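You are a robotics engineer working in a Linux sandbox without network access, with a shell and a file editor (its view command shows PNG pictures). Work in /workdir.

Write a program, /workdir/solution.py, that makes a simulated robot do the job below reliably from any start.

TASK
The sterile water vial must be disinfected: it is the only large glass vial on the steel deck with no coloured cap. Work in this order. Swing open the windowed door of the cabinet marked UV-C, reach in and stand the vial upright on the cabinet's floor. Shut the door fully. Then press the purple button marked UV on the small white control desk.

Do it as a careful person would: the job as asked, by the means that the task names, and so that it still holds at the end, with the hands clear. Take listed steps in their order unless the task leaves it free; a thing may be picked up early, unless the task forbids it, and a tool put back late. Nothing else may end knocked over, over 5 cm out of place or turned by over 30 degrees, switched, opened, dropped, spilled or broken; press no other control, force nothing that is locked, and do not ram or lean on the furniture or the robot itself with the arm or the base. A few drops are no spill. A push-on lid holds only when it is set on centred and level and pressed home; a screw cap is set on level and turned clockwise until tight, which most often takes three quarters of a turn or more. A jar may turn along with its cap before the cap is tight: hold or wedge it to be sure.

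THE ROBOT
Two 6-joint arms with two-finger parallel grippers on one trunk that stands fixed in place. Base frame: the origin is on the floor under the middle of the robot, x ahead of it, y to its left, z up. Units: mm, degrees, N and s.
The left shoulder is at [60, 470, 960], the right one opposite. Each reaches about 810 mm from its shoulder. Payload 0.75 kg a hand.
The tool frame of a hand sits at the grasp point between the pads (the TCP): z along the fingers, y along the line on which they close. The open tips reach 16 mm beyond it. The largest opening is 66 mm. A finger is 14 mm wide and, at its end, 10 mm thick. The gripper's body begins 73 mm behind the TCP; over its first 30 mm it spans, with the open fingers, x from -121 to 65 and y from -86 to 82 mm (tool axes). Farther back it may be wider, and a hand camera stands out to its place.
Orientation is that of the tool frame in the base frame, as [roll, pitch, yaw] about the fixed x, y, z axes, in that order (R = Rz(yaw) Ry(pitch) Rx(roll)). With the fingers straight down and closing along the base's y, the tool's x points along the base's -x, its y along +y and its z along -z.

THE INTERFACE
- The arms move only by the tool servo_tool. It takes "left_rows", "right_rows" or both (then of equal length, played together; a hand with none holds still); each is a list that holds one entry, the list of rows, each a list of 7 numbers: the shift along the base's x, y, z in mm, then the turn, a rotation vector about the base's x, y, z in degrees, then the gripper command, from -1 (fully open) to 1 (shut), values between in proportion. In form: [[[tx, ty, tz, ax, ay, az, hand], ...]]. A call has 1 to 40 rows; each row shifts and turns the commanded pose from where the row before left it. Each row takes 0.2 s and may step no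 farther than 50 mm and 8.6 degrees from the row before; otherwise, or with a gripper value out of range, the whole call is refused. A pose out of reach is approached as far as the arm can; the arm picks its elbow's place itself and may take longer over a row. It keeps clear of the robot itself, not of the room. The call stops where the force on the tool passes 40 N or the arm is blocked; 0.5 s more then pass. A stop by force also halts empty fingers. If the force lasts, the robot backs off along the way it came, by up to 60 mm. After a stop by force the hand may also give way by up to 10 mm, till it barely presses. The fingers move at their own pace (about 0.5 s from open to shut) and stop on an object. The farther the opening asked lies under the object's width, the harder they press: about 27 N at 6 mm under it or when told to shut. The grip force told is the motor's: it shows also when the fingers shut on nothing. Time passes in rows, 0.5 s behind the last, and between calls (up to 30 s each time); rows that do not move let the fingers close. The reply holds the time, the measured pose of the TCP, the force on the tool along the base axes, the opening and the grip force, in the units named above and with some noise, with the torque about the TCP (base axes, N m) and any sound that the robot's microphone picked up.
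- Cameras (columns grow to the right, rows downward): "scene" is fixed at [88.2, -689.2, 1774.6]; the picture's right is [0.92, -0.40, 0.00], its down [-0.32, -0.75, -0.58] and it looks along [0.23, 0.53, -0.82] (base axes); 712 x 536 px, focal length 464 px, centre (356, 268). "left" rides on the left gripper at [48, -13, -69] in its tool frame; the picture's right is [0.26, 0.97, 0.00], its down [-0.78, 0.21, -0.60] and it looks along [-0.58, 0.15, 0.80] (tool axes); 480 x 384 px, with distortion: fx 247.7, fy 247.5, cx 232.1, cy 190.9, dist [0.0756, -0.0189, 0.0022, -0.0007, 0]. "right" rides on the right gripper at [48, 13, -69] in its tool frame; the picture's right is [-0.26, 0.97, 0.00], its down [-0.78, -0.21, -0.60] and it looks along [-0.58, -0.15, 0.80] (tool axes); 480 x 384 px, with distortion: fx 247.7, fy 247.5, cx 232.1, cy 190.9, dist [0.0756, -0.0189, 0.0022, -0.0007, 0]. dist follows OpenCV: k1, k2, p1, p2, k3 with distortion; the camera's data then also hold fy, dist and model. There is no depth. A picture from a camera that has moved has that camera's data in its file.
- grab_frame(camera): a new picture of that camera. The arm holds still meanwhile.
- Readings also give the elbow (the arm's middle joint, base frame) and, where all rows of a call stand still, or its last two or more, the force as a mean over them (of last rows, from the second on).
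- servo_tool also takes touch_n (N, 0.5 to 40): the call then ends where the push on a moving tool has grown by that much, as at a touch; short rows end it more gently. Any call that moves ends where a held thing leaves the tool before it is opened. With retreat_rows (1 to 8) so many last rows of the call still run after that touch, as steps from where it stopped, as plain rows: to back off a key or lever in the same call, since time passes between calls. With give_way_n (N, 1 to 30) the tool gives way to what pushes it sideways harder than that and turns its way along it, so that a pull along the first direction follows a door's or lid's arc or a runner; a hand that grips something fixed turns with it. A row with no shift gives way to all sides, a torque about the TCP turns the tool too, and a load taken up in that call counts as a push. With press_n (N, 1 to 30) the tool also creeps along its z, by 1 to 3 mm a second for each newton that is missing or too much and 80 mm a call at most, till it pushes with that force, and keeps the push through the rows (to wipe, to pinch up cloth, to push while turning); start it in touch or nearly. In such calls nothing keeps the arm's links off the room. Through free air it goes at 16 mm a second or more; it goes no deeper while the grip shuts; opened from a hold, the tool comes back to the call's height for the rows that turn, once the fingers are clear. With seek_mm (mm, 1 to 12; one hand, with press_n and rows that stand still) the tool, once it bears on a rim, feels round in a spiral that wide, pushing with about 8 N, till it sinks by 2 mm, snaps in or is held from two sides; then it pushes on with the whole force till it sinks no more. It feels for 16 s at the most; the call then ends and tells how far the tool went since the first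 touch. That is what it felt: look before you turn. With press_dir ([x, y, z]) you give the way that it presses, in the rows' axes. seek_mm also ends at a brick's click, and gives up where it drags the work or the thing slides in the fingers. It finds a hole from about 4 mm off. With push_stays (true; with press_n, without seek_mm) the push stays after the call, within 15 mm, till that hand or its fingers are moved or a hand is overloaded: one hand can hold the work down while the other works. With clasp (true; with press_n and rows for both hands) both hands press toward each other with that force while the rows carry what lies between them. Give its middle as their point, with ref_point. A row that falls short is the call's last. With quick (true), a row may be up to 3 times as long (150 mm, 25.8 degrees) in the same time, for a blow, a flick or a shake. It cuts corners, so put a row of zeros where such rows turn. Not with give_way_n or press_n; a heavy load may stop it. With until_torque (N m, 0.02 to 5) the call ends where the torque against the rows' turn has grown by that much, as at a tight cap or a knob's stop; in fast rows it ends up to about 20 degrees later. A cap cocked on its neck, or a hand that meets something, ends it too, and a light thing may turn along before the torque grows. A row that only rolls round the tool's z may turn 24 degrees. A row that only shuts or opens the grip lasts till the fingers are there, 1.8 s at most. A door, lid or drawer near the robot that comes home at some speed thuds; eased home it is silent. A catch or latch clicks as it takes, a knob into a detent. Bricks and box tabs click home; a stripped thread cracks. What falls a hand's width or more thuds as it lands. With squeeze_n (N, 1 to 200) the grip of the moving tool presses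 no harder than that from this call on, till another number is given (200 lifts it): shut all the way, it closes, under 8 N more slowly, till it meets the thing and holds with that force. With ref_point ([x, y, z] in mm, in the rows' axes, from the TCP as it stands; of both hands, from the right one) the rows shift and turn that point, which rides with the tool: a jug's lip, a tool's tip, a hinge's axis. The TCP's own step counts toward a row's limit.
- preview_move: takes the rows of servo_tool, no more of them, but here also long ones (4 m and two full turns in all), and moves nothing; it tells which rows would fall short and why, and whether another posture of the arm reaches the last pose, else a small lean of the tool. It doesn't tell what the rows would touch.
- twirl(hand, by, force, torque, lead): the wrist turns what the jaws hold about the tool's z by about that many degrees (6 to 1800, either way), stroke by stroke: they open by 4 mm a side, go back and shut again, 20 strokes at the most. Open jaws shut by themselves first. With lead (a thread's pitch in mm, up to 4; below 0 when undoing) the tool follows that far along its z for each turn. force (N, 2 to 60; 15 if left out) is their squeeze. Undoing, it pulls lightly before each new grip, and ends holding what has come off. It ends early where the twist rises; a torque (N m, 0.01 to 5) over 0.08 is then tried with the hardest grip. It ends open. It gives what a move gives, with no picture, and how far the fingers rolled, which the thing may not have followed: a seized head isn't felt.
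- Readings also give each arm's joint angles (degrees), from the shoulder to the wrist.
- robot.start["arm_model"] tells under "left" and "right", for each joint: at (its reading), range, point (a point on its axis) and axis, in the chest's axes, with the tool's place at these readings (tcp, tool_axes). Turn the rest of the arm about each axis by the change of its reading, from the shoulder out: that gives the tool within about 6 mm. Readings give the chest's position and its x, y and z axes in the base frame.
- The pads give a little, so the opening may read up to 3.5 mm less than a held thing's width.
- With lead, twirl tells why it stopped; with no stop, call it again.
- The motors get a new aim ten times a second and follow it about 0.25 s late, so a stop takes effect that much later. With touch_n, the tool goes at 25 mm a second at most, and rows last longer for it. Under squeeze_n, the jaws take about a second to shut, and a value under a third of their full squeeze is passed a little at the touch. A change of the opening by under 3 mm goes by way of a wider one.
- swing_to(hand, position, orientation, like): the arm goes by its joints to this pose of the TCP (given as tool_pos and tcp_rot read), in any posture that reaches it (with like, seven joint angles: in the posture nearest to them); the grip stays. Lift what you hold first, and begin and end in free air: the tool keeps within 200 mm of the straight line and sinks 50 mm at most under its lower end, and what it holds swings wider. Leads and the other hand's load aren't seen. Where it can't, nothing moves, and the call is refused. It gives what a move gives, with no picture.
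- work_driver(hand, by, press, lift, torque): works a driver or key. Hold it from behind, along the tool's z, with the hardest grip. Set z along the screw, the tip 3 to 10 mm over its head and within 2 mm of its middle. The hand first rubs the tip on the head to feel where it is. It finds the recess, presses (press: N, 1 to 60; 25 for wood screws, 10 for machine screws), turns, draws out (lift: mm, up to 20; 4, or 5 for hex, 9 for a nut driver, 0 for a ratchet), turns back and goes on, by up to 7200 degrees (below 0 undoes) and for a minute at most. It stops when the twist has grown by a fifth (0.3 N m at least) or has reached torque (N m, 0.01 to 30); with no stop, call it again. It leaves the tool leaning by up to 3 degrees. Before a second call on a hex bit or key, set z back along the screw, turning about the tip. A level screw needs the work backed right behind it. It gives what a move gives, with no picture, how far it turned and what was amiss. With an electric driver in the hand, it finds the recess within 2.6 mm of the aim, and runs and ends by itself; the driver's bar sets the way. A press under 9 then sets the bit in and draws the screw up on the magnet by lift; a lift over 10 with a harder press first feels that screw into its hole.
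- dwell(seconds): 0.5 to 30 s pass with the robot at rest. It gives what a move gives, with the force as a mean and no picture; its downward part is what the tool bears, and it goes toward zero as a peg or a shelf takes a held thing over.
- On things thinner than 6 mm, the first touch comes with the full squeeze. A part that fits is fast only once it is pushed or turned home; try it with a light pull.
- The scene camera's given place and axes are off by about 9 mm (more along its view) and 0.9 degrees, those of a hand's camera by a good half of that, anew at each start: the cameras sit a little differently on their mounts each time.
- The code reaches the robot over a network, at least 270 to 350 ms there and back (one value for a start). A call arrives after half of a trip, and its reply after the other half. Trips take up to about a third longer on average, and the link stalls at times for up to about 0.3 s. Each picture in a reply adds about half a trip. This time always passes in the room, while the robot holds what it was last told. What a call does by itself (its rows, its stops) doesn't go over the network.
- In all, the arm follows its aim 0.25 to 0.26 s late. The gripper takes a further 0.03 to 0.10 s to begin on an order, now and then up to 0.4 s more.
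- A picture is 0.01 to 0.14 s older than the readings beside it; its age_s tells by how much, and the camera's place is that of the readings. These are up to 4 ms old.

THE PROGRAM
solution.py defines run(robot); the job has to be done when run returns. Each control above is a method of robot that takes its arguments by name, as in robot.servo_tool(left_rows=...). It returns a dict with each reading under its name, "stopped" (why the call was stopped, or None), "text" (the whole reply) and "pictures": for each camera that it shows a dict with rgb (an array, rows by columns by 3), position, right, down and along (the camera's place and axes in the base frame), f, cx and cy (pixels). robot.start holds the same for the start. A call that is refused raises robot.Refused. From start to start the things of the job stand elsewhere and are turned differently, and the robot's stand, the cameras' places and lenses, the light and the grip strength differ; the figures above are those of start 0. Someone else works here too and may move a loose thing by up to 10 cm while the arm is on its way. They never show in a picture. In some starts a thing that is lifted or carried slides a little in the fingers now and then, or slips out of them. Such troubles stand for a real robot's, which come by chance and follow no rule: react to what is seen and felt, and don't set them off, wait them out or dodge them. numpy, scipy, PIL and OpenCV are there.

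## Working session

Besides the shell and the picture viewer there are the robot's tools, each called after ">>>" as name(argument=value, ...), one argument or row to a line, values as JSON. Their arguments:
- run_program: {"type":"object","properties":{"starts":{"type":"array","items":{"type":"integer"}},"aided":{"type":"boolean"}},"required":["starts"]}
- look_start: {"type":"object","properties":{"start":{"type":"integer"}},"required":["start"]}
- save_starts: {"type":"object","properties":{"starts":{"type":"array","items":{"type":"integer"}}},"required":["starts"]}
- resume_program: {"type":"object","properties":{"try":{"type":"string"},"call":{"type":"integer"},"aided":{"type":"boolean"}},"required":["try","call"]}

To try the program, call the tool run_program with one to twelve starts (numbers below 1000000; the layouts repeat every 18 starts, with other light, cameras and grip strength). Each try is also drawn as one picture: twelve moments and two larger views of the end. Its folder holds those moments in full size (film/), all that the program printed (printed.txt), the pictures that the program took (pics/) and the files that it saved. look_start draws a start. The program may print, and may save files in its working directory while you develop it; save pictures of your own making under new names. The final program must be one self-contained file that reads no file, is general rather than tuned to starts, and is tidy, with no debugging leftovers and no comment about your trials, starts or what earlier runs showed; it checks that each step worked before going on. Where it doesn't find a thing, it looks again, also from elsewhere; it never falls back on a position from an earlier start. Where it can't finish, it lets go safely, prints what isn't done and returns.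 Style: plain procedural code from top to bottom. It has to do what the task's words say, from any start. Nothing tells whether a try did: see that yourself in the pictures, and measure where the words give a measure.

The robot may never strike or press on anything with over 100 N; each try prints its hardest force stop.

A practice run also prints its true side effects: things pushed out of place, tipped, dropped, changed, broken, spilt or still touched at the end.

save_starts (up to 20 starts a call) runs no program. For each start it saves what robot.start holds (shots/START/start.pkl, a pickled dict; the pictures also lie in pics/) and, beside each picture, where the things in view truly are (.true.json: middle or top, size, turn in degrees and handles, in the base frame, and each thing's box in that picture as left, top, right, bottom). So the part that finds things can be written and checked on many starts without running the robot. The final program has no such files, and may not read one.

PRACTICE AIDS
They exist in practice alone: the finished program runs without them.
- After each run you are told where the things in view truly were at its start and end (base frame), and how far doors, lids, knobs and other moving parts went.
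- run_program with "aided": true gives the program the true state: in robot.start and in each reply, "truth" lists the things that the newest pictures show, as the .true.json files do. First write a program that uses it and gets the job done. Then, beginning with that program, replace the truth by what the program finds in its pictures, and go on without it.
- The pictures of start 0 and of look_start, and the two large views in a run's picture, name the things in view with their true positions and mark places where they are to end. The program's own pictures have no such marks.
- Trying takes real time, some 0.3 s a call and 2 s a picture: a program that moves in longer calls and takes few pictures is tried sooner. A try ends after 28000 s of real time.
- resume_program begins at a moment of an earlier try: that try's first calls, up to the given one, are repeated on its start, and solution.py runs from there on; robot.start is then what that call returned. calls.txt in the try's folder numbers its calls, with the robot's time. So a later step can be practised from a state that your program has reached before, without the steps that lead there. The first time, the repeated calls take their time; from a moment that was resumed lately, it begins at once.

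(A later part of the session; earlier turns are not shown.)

```bash
cd /workdir/dev; cat src/bb_vial.py src/c_plan.py; cat mk.sh; cat ov.py; cat o.sh p.sh
```

```text
# ---------------------------------------------------------------- finding the vial

VIAL_RADIUS = 24.0
VIAL_HEIGHT = 107.5
# Radius and height of the corners of the vial's body, of its bare metal cap and of the stopper that shows in that.
BODY = np.array([[21.5, 0.5], [23, 1.5], [23.5, 3.5], [23.5, 72], [23, 75.5], [21.5, 78.5], [19, 81.5], [15.7, 84.5],
                 [11, 88]])
CAP = np.array([[10.2, 100], [10.2, VIAL_HEIGHT]])
STOPPER = np.array([[4.6, VIAL_HEIGHT]])
# Radius and weight of the upright edges of the glass and of the water.
SIDES = [(23.5, 1), (21.5, 0.5)]
# Radius, height, half angle and weight of the label's edges, the cap's lower edge and the water line.
BANDS = [(23.7, 12.7, 0.9, 0.6), (23.7, 64.5, 0.9, 0.6), (10.2, 99.5, 0.9, 1), (21.7, 71, 3, 0.8)]


def dot(a, b):
    return (a * b).sum(-1, keepdims=True)


def vial_outline(eye, foot, axis):
    """Points, tangents and weights of the vial's outline as seen from eye, for many poses."""
    foot, axis = foot[:, None], axis[:, None]
    side, height = unit(np.cross(foot - eye, axis)), dot(eye - foot, axis)
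    parts = []

    def add(points, tangents, counts):
        spacing = np.linalg.norm(np.cross(np.gradient(points, axis=1), unit(points - eye)), axis=-1)
        parts.append((points, tangents, np.minimum(spacing, 5) * counts))

    for corners, count in ((BODY, 32), (CAP, 16), (STOPPER, 10)):
        ray = unit(foot + corners[:, 1].mean() * axis - eye)
        around = (np.arange(count)[:, None] + 0.5) * 2 * np.pi / count
        normal = np.cos(around) * side + np.sin(around) * np.cross(side, ray)
        for _ in range(2):
            normal = unit(normal - dot(normal, ray) * ray)
            outward = unit(normal - dot(normal, axis) * axis)
            k = (dot(normal, outward) * corners[:, 0] + dot(normal, axis) * corners[:, 1]).argmax(-1)
            points = foot + corners[k, :1] * outward + corners[k, 1:] * axis
            ray = unit(points - eye)
        by_neck = (abs(dot(points - foot, side))[..., 0] < 12) & (corners[k, 1] > 80)
        from_above = dot(ray, axis)[..., 0] < -0.4
        add(points, np.cross(normal, ray), ~by_neck if corners is BODY else from_above if corners is STOPPER else 1.5)

    toward = eye - foot - height * axis
    for radius, weight in SIDES:
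        cosine = np.minimum(radius / np.linalg.norm(toward, axis=-1, keepdims=True), 1)
        for sine in (np.sqrt(1 - cosine**2), -np.sqrt(1 - cosine**2)):
            points = foot + radius * (cosine * unit(toward) + sine * side) + np.arange(5, 71, 5)[:, None] * axis
            add(points, axis + 0 * points, weight * (cosine[..., 0] < 0.9))

    for radius, level, reach, weight in BANDS:
        around = np.linspace(-reach, reach, int(9 * reach) + 1)[:, None]
        outward = np.cos(around) * unit(toward) + np.sin(around) * side
        points = foot + radius * outward + level * axis
        add(points, np.cross(axis, outward), weight * ((reach > 2) | (dot(outward, unit(eye - points))[..., 0] > 0.3)))
    return (np.concatenate(column, 1) for column in zip(*parts))


def edge_directions(view):
    """For each pixel the doubled angle of the edge there, as a vector that is 1 long at any clear edge,
    and whether the view is free of the fingers there."""
    image = np.log(cv2.GaussianBlur(view.picture["rgb"].astype(np.float32), (0, 0), 0.9) + 20)
    gx, gy = cv2.Scharr(image, -1, 1, 0) / 32, cv2.Scharr(image, -1, 0, 1) / 32
    xx, yy, xy = (gx * gx).mean(2), (gy * gy).mean(2), (gx * gy).mean(2)
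    height, width = xx.shape
    eye, axes = job.arms[view.hand].mount
    rays = rays_through(view.picture, grid(np.arange(1.5, height, 4), np.arange(1.5, width, 4))[:, ::-1].copy())
    hidden = behind_fingers(view, np.zeros(3), np.eye(3), eye + 500 * rays @ axes.T).reshape(-1, (width + 2) // 4)
    free = 1 - cv2.resize(hidden.astype(np.float32), (width, height))
    strength = xx + yy + 0.015**2
    return np.dstack([(xx - yy) / strength, 2 * xy / strength, np.ones_like(xx)]) * free[..., None]


def vial_scores(view, edges, feet, axes, blur):
    """How well the picture's edges run along the vial's outline, for many poses of the vial."""
    eye, frame = camera_on(view.hand, *tool_of(view))
    edges = cv2.GaussianBlur(edges, (0, 0), blur)
    scores = []
    for part in np.array_split(np.c_[feet, axes + 0 * feet].astype(np.float32), 1 + len(feet) // 300):
        points, tangents, weights = vial_outline(eye, part[:, :3], part[:, 3:])
        uv, normal = project(view.picture, eye, frame, points, tangents)
        a, b, free = np.moveaxis(sample(edges, uv), -1, 0)
        shown = weights * in_picture(view.picture, uv, 1)
        agree = a * (normal[..., 0] ** 2 - normal[..., 1] ** 2) + 2 * b * normal[..., 0] * normal[..., 1]
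        scores.append((shown * agree).sum(1) / np.maximum((shown * free).sum(1), 0.7 * weights.sum(1)))
    return np.concatenate(scores)


def search_vial(view, guesses, spacing, place):
    """The best match for the vial near a grid of guesses, and its score; place turns guesses into feet and axes."""
    edges = edge_directions(view)
    eye, frame = camera_on(view.hand, *tool_of(view))
    feet, axes = place(guesses)
    middles = (feet + 70 * axes - eye) @ frame
    inside = in_picture(view.picture, pixels(view.picture, middles), 0) & (middles[:, 2] > 30)
    if not inside.any():
        return guesses[0], 0
    guesses = guesses[inside]
    blur = np.clip(0.4 * spacing[0] * view.picture["f"] / np.median(middles[inside, 2]), 1.2, 4)
    peaks = best_apart(guesses, vial_scores(view, edges, *place(guesses), blur), 2.5 * spacing, 8)
    steps = grid(*[[-1, 0, 1]] * len(spacing)) * spacing
    for scale in (0.6, 0.5, 0.3, 0.2):
        trials = peaks[:, None] + scale * steps
        scores = vial_scores(view, edges, *place(np.vstack(trials)), max(1, scale * blur)).reshape(len(peaks), -1)
        peaks = trials[np.arange(len(peaks)), scores.argmax(1)]
    return peaks[scores.max(1).argmax()], scores.max()


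def vial_on_deck(view, others):
    """The foot of the likeliest vial that stands on the free part of the deck, others aside, and its score."""
    def place(spots):
        return np.c_[spots, np.full(len(spots), DECK_Z)], UP

    spots = grid(np.arange(-290, 100, 4), np.arange(100, 820, 4))
    taken = np.array([*FURNITURE[1:], *(np.c_[foot - 15, foot + 15] for foot in others)])
    spot, score = search_vial(view, spots[gap_to(taken, place(spots)[0] + 10 * UP) > 18], np.array([4, 4]), place)
    return np.r_[spot, DECK_Z], score


def vial_near(view, foot, reach):
    """The foot of the likeliest standing vial within reach of where it is expected, and its score."""
    shifts = np.arange(-reach, reach + 1, 3)
    return search_vial(view, foot + grid(shifts, shifts, [-3, 0, 3]), np.array([3, 3, 2]), lambda feet: (feet, UP))


def vial_in_hand(view):
    """How the vial sits in the jaws, and the score: how far ahead of the TCP its axis is, how far below the TCP
    its foot is, and the tool's pitch at which it is upright."""
    p, R = tool_of(view)

    def place(grips):
        sine, cosine = np.sin(np.radians(grips[:, 2:3])), np.cos(np.radians(grips[:, 2:3]))
        ahead, axis = cosine * R[:, 2] - sine * R[:, 0], -sine * R[:, 2] - cosine * R[:, 0]
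        return p + grips[:, :1] * ahead - grips[:, 1:2] * axis + grips[:, 3:] * R[:, 1], axis

    grips = grid(np.arange(-12, 28, 3), np.arange(40, 101, 3), np.arange(-8, 49, 4), [0])
    grip, score = search_vial(view, grips, np.array([3, 3, 4, 1]), place)
    return grip[:3], score


def cap_is_bare(view, foot):
    """Whether the top of the vial at foot, seen from above, is without colour."""
    eye, frame = camera_on(view.hand, *tool_of(view))
    top = ring(foot + VIAL_HEIGHT * UP, 6, 16)[0]
    colour = sample(view.picture["rgb"].astype(np.float32), pixels(view.picture, (top - eye) @ frame)).mean(0)
    return np.ptp(colour) < 0.25 * colour.max()
# ---------------------------------------------------------------- choosing poses for the left hand

FLOOR_Z = 810.0
GRIP_HEIGHT = 58.0
GRIP_LEAD = 6.0
STAND_OFF = 75.0

# Boxes to keep out of, as x, y and z ranges in the cell.
FURNITURE = np.array([
    [[-900, 900], [-900, 1500], [0, DECK_Z]],   # deck
    [[15, 400], [-85, 340], [0, FLOOR_Z]],      # cabinet: floor, walls, roof and lamps
    [[15, 400], [275, 340], [0, 1300]],
    [[15, 400], [-85, 15], [0, 1300]],
    [[15, 400], [-85, 340], [1050, 1300]],
    [[36, 220], [217, 233], [1024, 1050]],
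    [[36, 220], [57, 73], [1024, 1050]],
    [[-19, 140], [355, 569], [0, 818]],         # desk and its controls
    [[5, 140], [365, 560], [0, 845]],
    [[10, 200], [590, 900], [0, 900]],          # tray of capped vials
], float)
SHUT_DOOR = np.array([[-40, 15], [0, 292], [0, 1068]], float)
OPEN_DOOR = np.array([[-295, 15], [-200, 70], [0, 1068]], float)


def block(x, y, z, counts):
    return grid(*(np.linspace(*span, count) for span, count in zip((x, y, z), counts)))


# Points on the outside of the left hand, in the tool's axes.
HAND_SHAPE = np.vstack([
    block((0, 10), (-35, 35), (16, 16), (2, 2, 1)),          # fingertips
    block((-20, 26), (-56, 56), (-70, -38), (2, 2, 3)),      # finger roots
    block((-18, 18), (-86, 82), (-95, -73), (2, 13, 3)),     # rail
    block((-27, 27), (-80, 80), (-100, -95), (2, 13, 2)),
    block((65, 65), (-28, 2), (-81, -81), (1, 2, 1)),        # camera
    block((-121, -121), (-22, 22), (-122, -122), (1, 3, 1)),  # bracket on top
    block((-105, -105), (-22, 22), (-96, -96), (1, 3, 1)),
    block((-30, 30), (-35, 35), (-215, -100), (2, 2, 8)),    # wrist
])


def in_cell(p):
    return euler("z", -job.cell[3]) @ (np.array(p, float) - job.cell[:3])


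def gap_to(boxes, points):
    outside = np.maximum(boxes[..., 0] - points[..., None, :], points[..., None, :] - boxes[..., 1])
    return np.linalg.norm(np.maximum(outside, 0), axis=-1).min(-1)


def clearance(p, R):
    """The least gap between the left hand and the furniture, for one tool position or many."""
    table = [[-2000, in_cell((180, 300, 0))[0]], [-2000, 2000], [0, 833]]
    boxes = np.array([*FURNITURE, table, OPEN_DOOR if job.door_open else SHUT_DOOR])
    return gap_to(boxes, np.asarray(p, float)[..., None, :] + HAND_SHAPE @ R.T).min(-1)


def wrist_offset(p, R):
    """From the left shoulder to the wrist."""
    return p - 200 * R[:, 2] - in_cell(shoulder("left"))


def heading(R):
    """The level direction in which a tool with level jaws points."""
    return unit(np.cross(R[:, 1], [0, 0, 1]))


def yaw_of(R):
    return np.degrees(np.arctan2(*heading(R)[1::-1]))


def holding(foot, R, short=0):
    """The tool's position when it holds the vial that stands at foot, or is still short of it on its way down."""
    return foot + (GRIP_HEIGHT + 0.45 * short) * UP - (GRIP_LEAD + short) * heading(R)


def plan_hover(foot, yaw, pitch):
    """A pose above the height of the vial from which the camera sees it and the hand can come down to it."""
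    R = facing(yaw, pitch)
    for steeper, short in ((20, 100), (15, 100), (10, 100), (10, 80), (5, 100), (5, 80), (0, 100), (0, 70)):
        hover = foot + 160 * UP - short * heading(R), facing(yaw, pitch + steeper)
        path = joint_path("left", hover, [(holding(foot, R, STAND_OFF), R)], 10)
        if (path is not None and abs(np.array(path)[:, 4]).min() > 20 and clearance(*hover) > 15
                and np.hypot(*wrist_offset(*hover)[:2]) > 145):
            break
    return hover


def plan_reach(height, pitch):
    """The deepest pose in the cabinet at which the left hand can set the vial down. In the later ones
    its rail, which would not pass the jamb, stays outside."""
    for x, y, yaw in ((80, 165, -9), (76, 150, -21), (55, 201, -9), (50, 200, -12), (45, 198, -15), (40, 196, -18),
                      (35, 197, -21)):
        p, R = np.array([x, y, FLOOR_Z + height]), facing(yaw, pitch)
        if joints_for("left", p, R)[2] > 40:
            return p, R
    raise Trouble("the cabinet is out of the left arm's reach")


def doorway(p, R):
    """Where the way into the cabinet that ends at this pose begins."""
    return p - heading(R) * (p[0] + 50) / heading(R)[0]


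def way_to_door(p, R, pitch):
    """The poses by which the lifted vial gets past the desk and before the cabinet."""
    goal, ahead = plan_reach(GRIP_HEIGHT, pitch)
    x, y, _ = doorway(goal, ahead)
    return [(np.r_[min(p[0], -80), p[1:]], R), (np.array([x - 20, y + 30, p[2]]), ahead)]


def grasp_choices(foot, pitch):
    """The yaws at which the left hand has room to take the vial from the side, best first."""
    choices = []
    for yaw in range(-120, 121, 5):
        R = facing(yaw, pitch)
        way = np.array([holding(foot, R, short) for short in np.linspace(0, STAND_OFF, 4)])
        joints = np.array([joints_for("left", p, R) for p in way])
        bend, roll = abs(joints[:, 4]), abs(joints[:, 3])
        if (within_range(joints) and bend.min() > 25 and np.hypot(*wrist_offset(way, R).T[:2]).min() > 160
                and joints[:, 2].min() > 50 and (gap := clearance(way, R).min()) > 6):
            strain = max(0, roll.max() - 110, bend.max() - 80)
            choices.append((min(gap, 18) - 0.05 * abs(yaw) - 0.1 * strain, yaw))
    return [yaw for _, yaw in sorted(choices, reverse=True)]


def plan_grasp(foot, margin):
    """Yaw and pitch of the best grasp that the arm can come to and carry away from, with a margin to its body."""
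    for pitch in (20, 25, 35):
        for yaw in grasp_choices(foot, pitch):
            R, hover = facing(yaw, pitch), plan_hover(foot, yaw, pitch)
            tight = foot - margin * np.array([1, 0, 1])
            lifted = holding(foot, R) + 15 * UP
            stations = [(holding(tight, R, STAND_OFF), R), (holding(tight, R), R), (lifted, R)]
            stations += way_to_door(lifted, R, pitch)
            way_down = joint_path("left", hover, stations, 20)
            way_over = np.linspace(read_joints("left"), joints_for("left", *hover), 13)[1:]
            if (way_down is not None and within_range(way_over)
                    and min(clearance(*true_pose("left", q, job.cell, job.arms["left"].error)) for q in way_over) > 20
                    and in_reach("left", [*way_over, *way_down[::len(way_down) // 28 + 1]])):
                return yaw, pitch
    raise Trouble("the vial stands where the left hand cannot take it")


#!/bin/bash
# mk.sh [test.py] : solution + overlay (+ test main)
cd /workdir/dev; cat src/*.py ov.py $1 > ../solution.py; python -m py_compile ../solution.py

# ======== development overlay
import pickle
np.set_printoptions(precision=1,suppress=True,linewidth=170)
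LOG=[];OUT=open('out.txt','w')
def note(*a): print(*a,file=OUT,flush=True)
class Spy:
    def __init__(s,robot): s.r=robot;s.start=robot.start;s.Refused=robot.Refused;LOG.append(('start',{},robot.start,None))
    def __getattr__(s,n):
        def f(**k):
            r=getattr(s.r,n)(**k)
            import copy,sys
            fr=sys._getframe(1);names=[]
            while fr and fr.f_code.co_name not in('run','main','_run'): names.append(fr.f_code.co_name);fr=fr.f_back
            tag='<'.join(names[-1::-1][:3])
            LOG.append((n,k,r,dict(tag=tag,cell=job.cell.copy(),arms=copy.deepcopy(job.arms))))
            h='left' if 'left_rows' in k or k.get('hand')=='left' else 'right'
            if n in('servo_tool','swing_to'):
                old=job.reply;job.reply=r;p,R=pose(h);job.reply=old
                z=R[:,2]
                note(len(LOG)-1,f"{r['clock']:.0f}",tag,h[0],p,np.degrees([np.arctan2(z[1],z[0]),np.arcsin(-z[2]),np.arcsin(R[2,1])]),'F',np.round(r[h+'_force']).astype(int),'w',r[h+'_grip_width'],r[h+'_finger_force'],'q',np.round(np.delete(r[h+'_joint angles'],2)).astype(int),'lag',job.arms[h].lag[0].round().astype(int),(r['stopped'] or '')[:90],*[l for l in r['text'].split('\n') if 'sound' in l or 'hear' in l])
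            else: note(len(LOG)-1,n,tag,k if n=='grab_frame' else r['text'][:60])
            return r
        return f
_cal=calibrate
def calibrate(view,*a,**k):
    p0,R0=tool_of(view);ok=_cal(view,*a,**k);p,R=tool_of(view)
    note('   cal',view.hand,ok,'moved',p-p0,turn_vector(R@R0.T),'cell',job.cell,'err',job.arms[view.hand].error,'mq',round(job.arms[view.hand].mount_quality,2));return ok
def tr(n,r=None): return ([t for t in (r or job.reply).get('truth',[]) if t['name']==n] or [None])[0]
_run=globals().get('run')
def run(robot):
    spy=Spy(robot)
    try: (globals().get('main') or _run)(spy)
    finally: pickle.dump(LOG,open('log.pkl','wb'))
def _truth():
    for e in LOG[::-1]:
        if e[0]=='grab_frame':
            t=tr('sterile water vial',e[2]);d=tr('ultraviolet cabinet door',job.robot.start)
            if not t or not d: return ''
            return 'TRUE',np.array([t['centre'][0]-d['pivot'][0],t['centre'][1]-d['pivot'][1],t['foot_top_z'][0]]),'tilt',t.get('tilt')
def _wrap(n):
    f=globals()[n]
    def g(*a,**k):
        r=f(*a,**k);note('  >',n,*([np.round(x,2) for x in r] if isinstance(r,tuple) else [r if r is None else np.round(r*1.0,2)]),*(_truth() if 'vial' in n else ''));return r
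    globals()[n]=g
_pg=plan_grasp
for _n in('vial_on_deck','vial_near','vial_in_hand','cap_is_bare','see_door_angle','window_glow','plan_grasp'): _wrap(_n)

_kc=know_camera
def know_camera(h):
    _kc(h);a=job.arms[h];note('  > mount',h[0],(a.mount[0]-a.told_mount[0])@a.told_mount[1],round(a.mount_quality,2),len(LOG))
#!/bin/bash
# o.sh dir [from] : all ; p.sh dir : perception only
D=${1:-$(ls -d /workdir/runs/* | tail -1)}; cut -c1-260 $D/out.txt | sed 's/<glide<follow//; s/<go<glide//; s/  */ /g; s/\[ /[/g' | grep -v '^[0-9]* grab_frame' | tail -n +${2:-1}
#!/bin/bash
for D in "$@"; do echo == $D; grep -E '^  >|[Ss]top|heard|slip|left the|force' $D/out.txt | grep -v cap_is_bare | sed 's/  */ /g; s/\[ /[/g; s/ \]/]/g; s/\. / /g; s/\.\]/]/g; s/ q \[.*lag \[[^]]*\]//; s/ tilt 0//; s/^ > //; s/vial_//; s/ TRUE /=/; s/ 780\]/]/g; s/.*heard: click/click/; s/stand_vial_inside<//' | cut -c1-230 | tr '\n' ';'; echo; done
```

```bash
cd /workdir/dev; cat u5.py sc1.py; ls; ls /workdir; ls /workdir/tries 2>/dev/null | tail -5
```

```text
LAY=[(446,392),(277,303),(439,251),(376,460),(446,241),(337,431),(407,402),(418,237),(297,225),(422,336),(301,167),(347,162),(355,323),(360,124),(320,153),(327,169),(382,304),(431,382)]
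SLIP=[];OFF=[]
_ra=rows_along
def rows_along(hand,path):
    rows,c,d=_ra(hand,path)
    if SLIP and hand==SLIP[0][2] and job.arms[hand].holding:
        for i,q in enumerate(path):
            if SLIP[0][0](true_pose(hand,q,job.cell,job.arms[hand].error)[0]):
                for r in rows[i:i+SLIP[0][1]]: r[6]=1-2*(51 if hand=='left' else 40)/66
                note('  > FAKE SLIP',i,len(rows));SLIP.pop(0);break
    return rows,c,d
_fv=find_vial
def find_vial():
    f=_fv()
    if OFF and job.door_open: note('  > FAKE OFFSET',OFF[0]);return f+np.r_[OFF.pop(0),0]
    return f
def relocate(T):
    take_vial();T=np.array([*T,DECK_Z]);p,R=pose('left')
    go('left',p+90*UP,R,step=12)
    yaw=grasp_choices(T,20)[0];R=facing(yaw,20)
    sweep('left',holding(T,R)+130*UP,R);go('left',holding(T,R)+20*UP,R,step=12)
    set_down(holding(T,R),yaw,DECK_Z);rest_left(1);note('  > RELOCATED',T)
_cd=clear_doorway;_svi=stand_vial_inside
def main(robot):
    global clear_doorway,stand_vial_inside
    c=tr('sterile water vial',robot.start)['centre'];k=int(np.argmin([np.hypot(c[0]-x,c[1]-y) for x,y in LAY]))
    sc=SCEN[k];note('  > SCEN',k,sc[0],sc[-1] if sc[0]!='slip' else '')
    if sc[0]=='before': clear_doorway=lambda:(relocate(sc[1]),_cd())
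    if sc[0]=='after': stand_vial_inside=lambda:(relocate(sc[1]),_svi())
    if sc[0]=='fake': FAKE.add(sc[1])
    if sc[0]=='off': OFF.extend(sc[1])
    if sc[0]=='slip': SLIP.extend(sc[1])
    _run(robot)
FAKE=set()
_gl=glide
def glide(hand,stations,step=22,learn=True):
    if 'handle' in FAKE and hand=='right' and not learn and len(stations)>15:
        FAKE.discard('handle');_gl(hand,stations[:10],step,learn);set_jaws('right',44);go('right',*at_handle(hand_angle()+3,28),step=8);set_jaws('right',0);job.arms['right'].holding=9.6
        note('  > FAKE HANDLE');return 'fake'
    if 'button' in FAKE and step==3:
        FAKE.add(('b',len(FAKE)))
        if len(FAKE)>3: FAKE.clear()
        return _gl(hand,[(stations[0][0]*[1,1,0]+[0,0,pose('left')[0][2]],stations[0][1])],step,learn)
    return _gl(hand,stations,step,learn)
_sd=swing_door
def swing_door(goal,step):
    if 'ajar' in FAKE and goal<=0: FAKE.discard('ajar');note('  > FAKE AJAR');goal=3
    _sd(goal,step)
SCEN={0:('fake','handle'),1:('fake','ajar'),2:('fake','button'),3:('off',[(-45,10)]),
4:('slip',[(lambda p:p[1]<420,4,'left')]),16:('slip',[(lambda p:p[2]>885 and p[1]<260,4,'left')]),
14:('slip',[(lambda p:p[2]>872 and p[1]<260,4,'left')]),15:('slip',[(lambda p:p[0]>20 and p[1]<260,4,'left')]),
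8:('slip',[(lambda p:p[0]>25 and p[1]<260,4,'left')]),10:('slip',[(lambda p:p[2]>845,5,'left'),(lambda p:p[1]<300,4,'left')]),
13:('after',(-120,255)),17:('before',(-220,240))}
L.py
ba.py
base0.py
cal.pkl
cal2.pkl
cams.pkl
e1.py
e2.py
e3.py
e4.py
e5.py
e6.py
e7.py
e8.py
e9.py
fing1.py
fing2.py
fing3.py
fr.py
fr2.py
geo1.py
geo2.py
jo.py
kin.py
kin0.py
loc1.py
loc2.py
m1.py
m2.py
m3.py
m4.py
m5.py
mk.sh
mk0.sh
mock.py
mock2.py
mont.py
mv.py
o.sh
ov.py
p.sh
rd.py
s1.py
s2.py
s3.py
sag.py
sag2.py
sag3.py
sc1.py
sl.py
src
src_017
src_023
t1.py
t2.py
t3.py
u1.py
u2.py
u3.py
u4.py
u5.py
util.py
v0.py
v1.py
v2.py
v3.py
v4.py
v5.py
v6.py
v7.py
v8.py
v9.py
vdata.py
vis0.py
vis1.py
w1.py
__pycache__
dev
pics
runs
shots
solution.py
start0
```

```bash
cd /workdir/runs; ls | tr '\n' ' '; echo; D=$(ls -d 025*130042*); /workdir/dev/o.sh $D | grep -n -E 'carry_in|FAKE|in_hand|draw_back|near' | cut -c1-230 | head -50
```

```text
002_start6 003_start6 005_start12 005_start2 005_start4 005_start6 006_start9 007_start6 008_start4 009_start6 010_start13 011_start13 012_start0 012_start1 012_start14 012_start16 013_start3 013_start5 014_start3 014_start5 015_start5 016_start5 017_start10 017_start11 017_start15 017_start5 017_start7 017_start8 018_start1010 018_start107 018_start17 018_start2011 018_start208 018_start30012 018_start309 018_start400013 021_start1010 021_start208 021_start22 021_start502 021_start506 021_start514 021_start7003 021_start7005 022_start90001 022_start90002 022_start90003 022_start90004 022_start90005 022_start90006 022_start90007 022_start90008 022_start90009 022_start90010 023_start120001 023_start120002 023_start120003 023_start120004 023_start120005 023_start120006 023_start120007 023_start120008 023_start120009 023_start120010 023_start120011 023_start120012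 024_start130014 024_start130015 024_start130016 024_start130017 024_start130018 024_start130019 024_start130020 024_start130021 024_start130022 024_start130023 024_start130025 024_start130027 025_start130032 025_start130033 025_start130034 025_start130035 025_start130036 025_start130040 025_start130042 025_start130045 025_start130046 025_start130047 025_start130048 025_start130049 
53: > vial_near [-192. 357.2 784.2] 0.53 TRUE [-193. 352. 780.] tilt 0
56: > vial_near [-192.3 358.1 782.4] 0.58 TRUE [-193. 352. 780.] tilt 0
60: > vial_near [-191.6 357.6 777.8] 0.49 TRUE [-193. 352. 780.] tilt 0
63: > vial_near [-191.3 355.9 778.6] 0.47 TRUE [-193. 352. 780.] tilt 0
65: > FAKE SLIP 1 4
67: > vial_in_hand [8.7 72.4 18. ] 0.5 TRUE [-197. 351. 780.] tilt 0
68:61 124 stand_vial_inside<carry_in<set_down l [-198.4 363.9 859.9] [-75.8 20.4 -0.1] F [8 -3 -17] w 47.7 32.6 q [31 20 148 -49 -61 11] lag [1 0 3] 
69:62 125 stand_vial_inside<carry_in<set_down l [-194.2 362. 857.8] [-75.9 19.5 0.2] F [-7 3 9] w 47.7 33.0 q [31 22 147 -49 -62 10] lag [3 -1 4] 
70:63 126 stand_vial_inside<carry_in<set_down l [-195.7 362.3 853.6] [-75.6 19.8 0.1] F [5 -2 6] w 47.7 32.8 q [31 22 148 -48 -62 9] lag [3 -1 4] 
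71:64 128 stand_vial_inside<carry_in<set_down l [-196.3 362.3 851.7] [-75.7 19.4 -0.1] F [-5 2 12] w 47.4 32.2 q [31 23 148 -48 -63 9] lag [3 -1 4] 
72:65 129 stand_vial_inside<carry_in<set_down l [-193.2 360. 851.5] [-75.8 18.7 -0.1] F [-8 2 14] w 47.6 32.7 q [31 24 147 -48 -64 9] lag [3 -1 4] 
73:66 130 stand_vial_inside<carry_in<set_down l [-194.6 361.9 851.8] [-75.6 19.6 0.4] F [5 -4 -15] w 47.6 33.3 q [31 23 147 -48 -63 9] lag [3 -1 4] 
74:67 133 stand_vial_inside<carry_in<set_down l [-194.6 362.1 851.7] [-75.6 19.6 0.2] F [1 -1 -3] w 65.4 0.2 q [31 23 147 -48 -63 9] lag [3 -1 4] 
95: > vial_near [-194.6 354.7 783.4] 0.52 TRUE [-196. 351. 780.] tilt 0
102: > vial_near [-194.1 355.8 782.4] 0.56 TRUE [-196. 351. 780.] tilt 0
105: > vial_near [-194.2 356.3 778.2] 0.49 TRUE [-196. 351. 780.] tilt 0
107: > vial_near [-193.7 354.6 778.8] 0.45 TRUE [-196. 351. 780.] tilt 0
110: > vial_in_hand [7.5 57.1 17.6] 0.47 TRUE [-201. 351. 794.] tilt 0
111: > FAKE SLIP 7 17
112:102 215 stand_vial_inside<carry_in<go l [-65.8 214.3 856.2] [-8.8 19.7 -0.4] F [-4 15 5] w 39.1 32.2 q [66 43 94 79 -53 -44] lag [2 -1 4] 
113:103 217 stand_vial_inside<carry_in<go l [-51.4 184.7 890.5] [-9.1 19.8 -0.2] F [-8 13 2] w 38.7 32.5 q [66 43 85 86 -51 -56] lag [-2 0 0] 
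114: > vial_in_hand [22.5 68.2 40.4] 0.25 TRUE [-92. 190. 814.] tilt 1
115:105 220 stand_vial_inside<carry_in<go l [-50.1 185.4 889.9] [-9. 20.5 0.2] F [-4 5 -5] w 38.7 32.2 q [66 43 84 87 -51 -57] lag [-1 1 1] 
116:106 223 stand_vial_inside<carry_in<go l [54.8 169.1 889.3] [-9. 19.9 -0.2] F [-14 18 3] w 38.9 32.0 q [56 55 61 92 -43 -72] lag [-1 1 3] 
117:107 224 stand_vial_inside<carry_in<go l [55.5 168.4 886.6] [-9. 19.9 -0.2] F [-11 14 4] w 38.8 31.9 q [56 56 60 92 -43 -72] lag [0 1 -1] 
118: > vial_in_hand [22.8 68.2 40.4] 0.23 TRUE [15. 175. 810.] tilt 1
119:109 227 stand_vial_inside<carry_in<set_down l [80.1 163.3 887.2] [-9.4 19. -0.2] F [-14 18 8] w 38.8 31.5 q [55 60 52 94 -42 -77] lag [0 2 -2] 
120:110 229 stand_vial_inside<carry_in<set_down l [81. 162.5 887.5] [-9.5 18.7 -0.2] F [-3 2 12] w 38.5 31.3 q [55 60 52 94 -42 -77] lag [0 3 -13] 
121:111 230 stand_vial_inside<carry_in<set_down l [80.6 163.1 886.8] [-9.3 19.5 0.1] F [3 -6 12] w 38.5 31.2 q [55 60 51 95 -42 -79] lag [-1 6 -15] 
122:112 231 stand_vial_inside<carry_in<set_down l [80.3 164.9 886.6] [-8.9 20.1 -0. ] F [11 -18 11] w 38.5 30.9 q [55 60 51 96 -42 -79] lag [-2 7 -15] 
123:113 233 stand_vial_inside<carry_in<set_down l [80. 165.3 886.5] [-8.9 20.2 0.1] F [4 -10 13] w 38.5 31.2 q [55 60 52 96 -42 -79] lag [-2 7 -15] 
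124:114 234 stand_vial_inside<carry_in<set_down l [80. 165.4 886.5] [-9. 20.2 0. ] F [10 -17 11] w 38.5 31.2 q [55 60 52 96 -42 -79] lag [-2 7 -15] 
125:115 236 stand_vial_inside<carry_in<set_down l [79.8 165.9 886.4] [-9. 20.1 0. ] F [4 -10 10] w 38.5 31.5 q [55 60 52 96 -42 -79] lag [-2 6 -15] 
126:116 237 stand_vial_inside<carry_in<set_down l [79.9 165.8 886.4] [-9. 20.1 -0. ] F [-14 16 12] w 38.5 31.7 q [55 60 52 96 -42 -79] lag [-2 5 -15] 
127:117 238 stand_vial_inside<carry_in<set_down l [82.1 163. 886.7] [-9.1 19.7 -0.2] F [-11 15 15] w 38.9 30.8 q [55 60 50 96 -42 -79] lag [-2 4 -15] 
128:118 240 stand_vial_inside<carry_in<set_down l [82.6 162.7 887. ] [-9.1 19.3 -0.2] F [-6 9 18] w 38.5 31.0 q [55 60 50 95 -42 -78] lag [-2 4 -15] 
129:119 241 stand_vial_inside<carry_in<set_down l [80.3 164.4 885.9] [-8.9 20.7 -0.3] F [10 -14 0] w 38.5 30.7 q [55 60 51 98 -42 -80] lag [-2 4 -15] 
130:120 244 stand_vial_inside<carry_in<set_down l [80.2 164.2 886.1] [-8.9 20.7 -0.3] F [-3 6 0] w 66.0 0.0 q [55 60 51 98 -42 -80] lag [-2 4 -15] 
131:121 246 stand_vial_inside<draw_back<go l [23.5 178.5 868. ] [-7.7 22.7 0.8] F [13 -18 -10] w 66.0 0.0 q [59 52 69 92 -45 -68] lag [-2 4 -15] 
132:122 248 stand_vial_inside<draw_back<set_jaws l [23.3 178.6 868.4] [-7.7 22.7 0.8] F [13 -18 -9] w 66.0 0.0 q [59 52 69 92 -45 -68] lag [0 -1 7] 
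133:123 249 stand_vial_inside<draw_back<go l [26.7 171. 884. ] [-8.7 19.5 -0.8] F [-9 17 4] w 66.0 0.2 q [59 52 67 88 -46 -65] lag [0 -1 7] 
134: > vial_near [75.7 180.1 809.8] 0.29 TRUE [40. 170. 810.] tilt 0
135:125 252 stand_vial_inside<draw_back<go l [5.8 177. 886.6] [-8.6 20.3 0.6] F [12 -18 -9] w 66.0 0.0 q [61 49 73 88 -47 -64] lag [0 0 -3] 
136: > vial_near [66.3 175.3 810.2] 0.28 TRUE [40. 170. 810.] tilt 0
137:127 254 stand_vial_inside<draw_back<go l [-14. 178. 895.5] [-8.6 20. 0.5] F [11 -18 -8] w 66.0 0.0 q [62 46 77 88 -49 -63] lag [0 -1 6] 
138: > vial_near [36.4 170.8 811.8] 0.51 TRUE [40. 170. 810.] tilt 0
143:133 268 stand_vial_inside<draw_back<go l [23.3 174.6 831.1] [-8.6 20.7 0.9] F [13 -19 -11] w 22.1 0.1 q [59 58 68 85 -46 -61] lag [0 2 -5] 
144:134 270 stand_vial_inside<draw_back<set_jaws l [22.7 174.8 831.5] [-8.5 20.8 1.2] F [7 -9 -9] w 66.1 0.1 q [59 58 68 85 -46 -61] lag [1 -2 8] 
145:135 272 stand_vial_inside<draw_back<go l [23.7 168.3 872.7] [-9.5 20.1 0.3] F [5 -10 -10] w 66.1 0.0 q [59 53 68 88 -45 -65] lag [1 -2 8] 
146: > vial_near [121.2 152.9 813.8] 0.55 TRUE [117. 156. 810.] tilt 0
```

```bash
cd /workdir/runs; D=$(ls -d 025*130046*); /workdir/dev/o.sh $D | grep -n -E 'take_vial<(go|set)|carry_in|FAKE|in_hand|draw_back' | cut -c1-230 | head -50
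```

```text
45:39 84 stand_vial_inside<take_vial<go l [-170.2 398.6 1010.1] [-10.1 45. -0.2] F [-8 10 -2] w 66.2 0.0 q [60 -1 113 129 -47 -106] lag [0 0 0] 
47:41 86 stand_vial_inside<take_vial<go l [-169.4 402. 1007.9] [-10.1 20.6 0.1] F [3 -1 6] w 66.2 0.1 q [66 1 127 84 -52 -61] lag [0 1 0] 
67:60 122 stand_vial_inside<take_vial<set_jaws l [-224.5 397. 837.3] [-64.7 20.1 -0.2] F [-3 4 9] w 46.7 33.2 q [40 27 146 -29 -65 0] lag [-1 0 2] 
68:61 124 stand_vial_inside<take_vial<go l [-228.2 397.5 850.5] [-65.3 20.4 -0.6] F [5 -5 -17] w 46.7 33.6 q [40 23 148 -30 -62 2] lag [-1 0 2] 
69: > vial_in_hand [8.4 55.9 18. ] 0.44 TRUE [-228. 388. 793.] tilt 0
70:63 129 stand_vial_inside<carry_in<go l [-66.5 250.8 854.5] [-11.6 19.7 -0.5] F [-6 16 5] w 46.6 32.6 q [62 47 86 74 -49 -52] lag [2 -1 4] 
71: > FAKE SLIP 2 6
72:64 131 stand_vial_inside<carry_in<go l [-51.6 219.9 894.7] [-12.3 19.6 -0.3] F [-10 16 4] w 50.9 0.3 q [62 47 76 83 -47 -66] lag [-1 0 2] 
73:65 133 stand_vial_inside<carry_in<go l [-49.5 220.2 894.3] [-12.1 19.7 -0.2] F [-10 15 6] w 19.8 32.6 q [62 47 76 84 -47 -66] lag [1 1 -2] 
74:66 134 stand_vial_inside<carry_in<go l [-49.1 220.4 894.3] [-12.3 19.7 -0.4] F [2 -7 6] w 19.8 33.3 q [62 47 76 84 -47 -66] lag [0 2 -5] 
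75:67 135 stand_vial_inside<carry_in<go l [-49. 222. 893.7] [-11.8 19.7 -0.2] F [5 -10 8] w 19.8 33.3 q [62 47 76 84 -47 -66] lag [-1 3 -8] 
91:82 173 stand_vial_inside<take_vial<go l [-170.5 398.6 1010.2] [-10.5 45. -0.3] F [-8 10 -2] w 65.9 0.0 q [60 -1 113 129 -47 -106] lag [0 0 0] 
93:84 176 stand_vial_inside<take_vial<go l [-169.6 401.2 1008.2] [-10. 20.4 0. ] F [3 -1 7] w 65.9 0.0 q [66 1 127 84 -52 -61] lag [1 1 0] 
108:98 199 stand_vial_inside<take_vial<set_jaws l [-61.9 221.9 838.9] [-0.1 20. 0. ] F [-8 14 6] w 47.2 32.6 q [65 58 65 92 -60 -66] lag [0 1 -2] 
109:99 201 stand_vial_inside<take_vial<go l [-63.3 225.7 840.6] [0. 20.7 1.1] F [9 -21 -13] w 47.2 33.0 q [65 57 66 92 -59 -68] lag [0 1 -2] 
110: > vial_in_hand [9.9 58.3 16.8] 0.51 TRUE [-53. 225. 781.] tilt 1
111:101 204 stand_vial_inside<carry_in<go l [-69.1 250. 855.8] [-12.1 19.9 -0.4] F [7 -16 -12] w 47.2 32.6 q [62 46 87 74 -49 -52] lag [1 -2 12] 
112:102 207 stand_vial_inside<carry_in<go l [-49.1 220.5 900.4] [-12.1 19.6 -0.4] F [-10 16 3] w 20.0 33.4 q [62 46 76 84 -47 -67] lag [0 -1 10] 
113:103 208 stand_vial_inside<carry_in<go l [-49.4 220.8 893.4] [-12. 19.8 -0.6] F [2 -3 2] w 20.0 33.6 q [62 47 76 84 -47 -66] lag [0 0 2] 
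129:118 247 stand_vial_inside<take_vial<go l [-169.7 398.6 1010.5] [-10.4 45.2 -0.5] F [-9 10 -1] w 65.9 0.1 q [60 -1 113 130 -47 -106] lag [0 0 0] 
131:120 250 stand_vial_inside<take_vial<go l [-169.8 401.5 1008.6] [-9.9 19.9 0.2] F [3 0 6] w 65.9 0.0 q [66 1 127 83 -53 -60] lag [0 1 0] 
142:130 268 stand_vial_inside<take_vial<set_jaws l [-44.6 222.5 838.1] [-0.4 19.9 -0.3] F [-6 10 6] w 47.0 32.7 q [64 60 62 92 -58 -68] lag [0 1 -1] 
143:131 269 stand_vial_inside<take_vial<go l [-46.4 225.2 839.9] [0.3 21. 0.7] F [12 -22 -13] w 47.0 33.3 q [64 59 63 93 -58 -70] lag [0 1 -1] 
144: > vial_in_hand [7.2 58. 17.6] 0.49 TRUE [-38. 225. 781.] tilt 1
145:133 272 stand_vial_inside<carry_in<go l [-70.3 251. 855.7] [-11.6 20. 0.1] F [7 -17 -13] w 46.9 32.8 q [62 46 87 75 -49 -53] lag [1 -1 12] 
146:134 274 stand_vial_inside<carry_in<go l [-49.1 220.2 898.4] [-12.5 19.2 -0.6] F [-11 16 4] w 46.9 32.1 q [62 47 76 83 -47 -66] lag [2 -1 9] 
147:135 276 stand_vial_inside<carry_in<go l [-49.3 220.8 891.3] [-12. 20. -0.2] F [-8 16 4] w 46.9 31.9 q [62 47 76 84 -47 -66] lag [1 0 2] 
148: > vial_in_hand [8.4 54.4 16. ] 0.53 TRUE [-41. 218. 835.] tilt 3
149:137 278 stand_vial_inside<carry_in<go l [-49.8 221.8 889.1] [-11.9 20.3 0.2] F [5 -9 -2] w 46.9 32.2 q [62 47 76 84 -47 -67] lag [0 1 2] 
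150:138 281 stand_vial_inside<carry_in<go l [24.3 205.2 889.3] [-12. 19.8 -0.2] F [-16 20 4] w 46.9 32.1 q [56 58 54 92 -42 -82] lag [0 0 4] 
151:139 282 stand_vial_inside<carry_in<go l [25.5 203.8 884.3] [-12.1 19.8 -0.2] F [-15 20 4] w 46.9 32.4 q [56 59 53 92 -42 -82] lag [1 0 0] 
152: > vial_in_hand [7.8 54.4 16. ] 0.54 TRUE [33. 201. 827.] tilt 2
153:141 286 stand_vial_inside<carry_in<set_down l [50.2 200.7 876.7] [-12.1 20. 0.2] F [-18 22 5] w 46.9 32.6 q [54 65 42 98 -41 -90] lag [1 1 1] 
154:142 287 stand_vial_inside<carry_in<set_down l [50.6 200.6 871.7] [-12. 19.8 -0.3] F [-13 17 4] w 46.9 32.2 q [54 66 42 97 -41 -89] lag [1 1 1] 
155:143 289 stand_vial_inside<carry_in<set_down l [51.3 199.8 867.4] [-12. 19.8 -0. ] F [-15 23 6] w 46.9 32.9 q [54 67 41 97 -41 -90] lag [1 1 1] 
156:144 290 stand_vial_inside<carry_in<set_down l [50.9 200. 866. ] [-12. 19.6 0.3] F [-5 8 6] w 46.9 32.2 q [54 67 41 97 -41 -89] lag [1 1 1] 
157:145 291 stand_vial_inside<carry_in<set_down l [51.4 199. 866. ] [-11.9 19.5 0.2] F [-14 21 9] w 46.9 31.9 q [54 67 41 97 -41 -89] lag [1 1 1] 
158:146 293 stand_vial_inside<carry_in<set_down l [51.4 198.6 865.6] [-12.1 18.9 0.2] F [-3 2 7] w 46.9 32.9 q [54 67 41 95 -41 -88] lag [1 1 1] 
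159:147 294 stand_vial_inside<carry_in<set_down l [50.4 198.7 866.2] [-12.2 20. 0.4] F [6 -8 -5] w 46.9 31.8 q [54 67 41 98 -41 -90] lag [1 1 1] 
160:148 296 stand_vial_inside<carry_in<set_down l [50.1 198.8 865.9] [-12.1 20.2 0.2] F [10 -15 -6] w 65.7 0.0 q [54 67 41 98 -41 -90] lag [1 1 1] 
161:149 298 stand_vial_inside<draw_back<go l [-3.1 211.5 864. ] [-11.8 20.2 0.5] F [12 -17 -10] w 65.7 0.1 q [58 57 63 86 -44 -73] lag [1 1 1] 
162:150 300 stand_vial_inside<draw_back<set_jaws l [-3.6 211.8 863.7] [-11.8 20.3 0.7] F [14 -20 -9] w 65.7 0.1 q [58 56 63 86 -44 -73] lag [0 0 6] 
163:151 302 stand_vial_inside<draw_back<go l [-4.5 210.9 873.3] [-12. 20.2 0.5] F [7 -12 -8] w 65.7 0.1 q [58 55 63 87 -44 -74] lag [0 0 6] 
169:157 313 stand_vial_inside<draw_back<go l [-14.2 215. 832.6] [-11.6 20.4 0.3] F [13 -19 -11] w 22.1 0.0 q [59 59 65 82 -45 -66] lag [2 1 -4] 
170:158 315 stand_vial_inside<draw_back<set_jaws l [-15.3 214.8 832.9] [-11.6 20.6 0.5] F [10 -12 -10] w 65.9 0.0 q [59 59 65 82 -45 -66] lag [1 0 6] 
171:159 317 stand_vial_inside<draw_back<go l [-16. 211.4 873.8] [-12.2 20.5 0.4] F [11 -17 -9] w 65.9 0.0 q [59 54 66 86 -44 -72] lag [1 0 6] 
```

```bash
cd /workdir/runs; for D in 021_* 022_* 023_* 024_* 025_*; do echo -n "${D#0} "; grep 'vial_in_hand' $D/out.txt | sed 's/.*\] \([0-9.-]*\) TRUE.*/\1/; s/.*vial_in_hand.*\] //' | tr '\n' ' '; echo; done | paste - - - | column -t -s$'\t' | cut -c1-220
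```

```text
bash: column: command not found
```

```bash
cd /workdir/runs; for D in 023_start120001 021_start514 022_start90004; do echo == $D; /workdir/dev/o.sh $D | grep -E 'take_vial<(set)|carry_in<go|FAKE|in_hand|inside<take_vial<go.* w (4|[0-3])' | cut -c1-200 | head -9; done
```

```text
== 023_start120001
52 103 stand_vial_inside<take_vial<set_jaws l [-138.3 414.5 838.4] [-40. 20. 0.2] F [-6 8 7] w 47.2 33.2 q [57 28 138 17 -57 -4] lag [0 0 0] 
53 105 stand_vial_inside<take_vial<go l [-139.1 417.1 848.2] [-39.5 20.9 0.5] F [5 -7 -16] w 47.2 33.0 q [57 25 138 18 -54 -6] lag [0 0 0] 
 > vial_in_hand [7.5 58.9 17.6] 0.46 TRUE [-135. 410. 789.] tilt 1
55 109 stand_vial_inside<carry_in<go l [-70.4 252.2 858.2] [-18.2 19.4 -0.6] F [-5 15 5] w 47.6 32.9 q [68 47 85 76 -48 -49] lag [1 -2 6] 
56 111 stand_vial_inside<carry_in<go l [-49.8 226. 883.7] [-17.9 19.9 -0.4] F [-9 19 4] w 47.6 33.1 q [67 49 74 85 -46 -62] lag [1 1 0] 
 > vial_in_hand [4.8 79. 18. ] 0.43 TRUE [-47. 223. 806.] tilt 1
58 114 stand_vial_inside<carry_in<go l [-100. 257.4 873.6] [-17.8 20.7 0.8] F [7 -17 -12] w 47.6 32.9 q [71 42 90 80 -50 -52] lag [1 0 0] 
== 021_start514
55 118 stand_vial_inside<take_vial<set_jaws l [-190.8 358.9 839.6] [-74.8 19.9 -0. ] F [-2 2 8] w 47.3 23.1 q [31 27 146 -47 -64 6] lag [-1 0 1] 
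56 119 stand_vial_inside<take_vial<go l [-193.2 359.6 852. ] [-74.7 20.2 -0.3] F [7 -3 -17] w 47.3 23.5 q [31 23 147 -48 -62 9] lag [-1 0 1] 
 > vial_in_hand [7.8 58. 18.8] 0.51 TRUE [-194. 352. 792.] tilt 0
58 124 stand_vial_inside<carry_in<go l [-67.2 214.6 856.3] [-9.2 20. -0.5] F [-5 14 4] w 47.5 23.2 q [66 42 95 78 -52 -43] lag [2 0 3] 
59 126 stand_vial_inside<carry_in<go l [-51.1 186.4 886.1] [-9. 19.9 -0.3] F [-8 15 4] w 47.5 23.7 q [66 43 86 85 -51 -54] lag [-1 1 2] 
 > vial_in_hand [7.2 64. 16. ] 0.49 TRUE [-44. 185. 820.] tilt 2
61 128 stand_vial_inside<carry_in<go l [-50.2 185.6 886.9] [-8.9 20.2 0.2] F [-3 7 -4] w 47.5 23.2 q [66 43 85 85 -51 -56] lag [0 0 1] 
62 132 stand_vial_inside<carry_in<go l [55.2 167.8 888.8] [-9. 20. -0.1] F [-14 18 4] w 47.5 22.8 q [56 55 61 91 -43 -72] lag [0 0 3] 
 > vial_in_hand [7.8 64. 16. ] 0.5 TRUE [62. 168. 823.] tilt 2
== 022_start90004
59 109 stand_vial_inside<take_vial<set_jaws l [-51.9 525.3 837.5] [-0.1 19.9 -0.4] F [-5 6 7] w 47.4 33.2 q [50 30 131 57 -60 -16] lag [0 0 2] 
60 111 stand_vial_inside<take_vial<go l [-52.9 528.2 850.7] [-0.1 20. -0.2] F [4 -7 -11] w 49.2 0.0 q [50 28 132 58 -58 -18] lag [0 0 2] 
 > vial_in_hand [6. 72.4 18.4] 0.35 TRUE [-48. 527. 780.] tilt 0
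102 183 stand_vial_inside<take_vial<set_jaws l [-57.4 529.1 840.2] [0.4 20. -0.4] F [2 0 0] w 47.1 32.8 q [51 30 132 58 -60 -16] lag [0 -2 2] 
103 184 stand_vial_inside<take_vial<go l [-58.2 529.7 852.9] [0.6 20.4 -0.1] F [6 -6 -14] w 47.1 32.9 q [51 27 133 60 -58 -18] lag [0 -2 2] 
 > vial_in_hand [7.2 63.1 19.2] 0.4 TRUE [-50. 529. 793.] tilt 0
105 190 stand_vial_inside<carry_in<go l [-69.3 252.8 861.3] [-18.1 19.5 -0.2] F [-5 10 3] w 47.1 33.5 q [68 46 86 78 -48 -50] lag [1 -3 4] 
106 192 stand_vial_inside<carry_in<go l [-51. 225.8 888.5] [-18.1 19.8 -0.2] F [-8 16 4] w 47.1 33.0 q [67 48 75 86 -46 -62] lag [1 0 1] 
 > vial_in_hand [9.3 60.7 18.8] 0.53 TRUE [-43. 222. 830.] tilt 0
```

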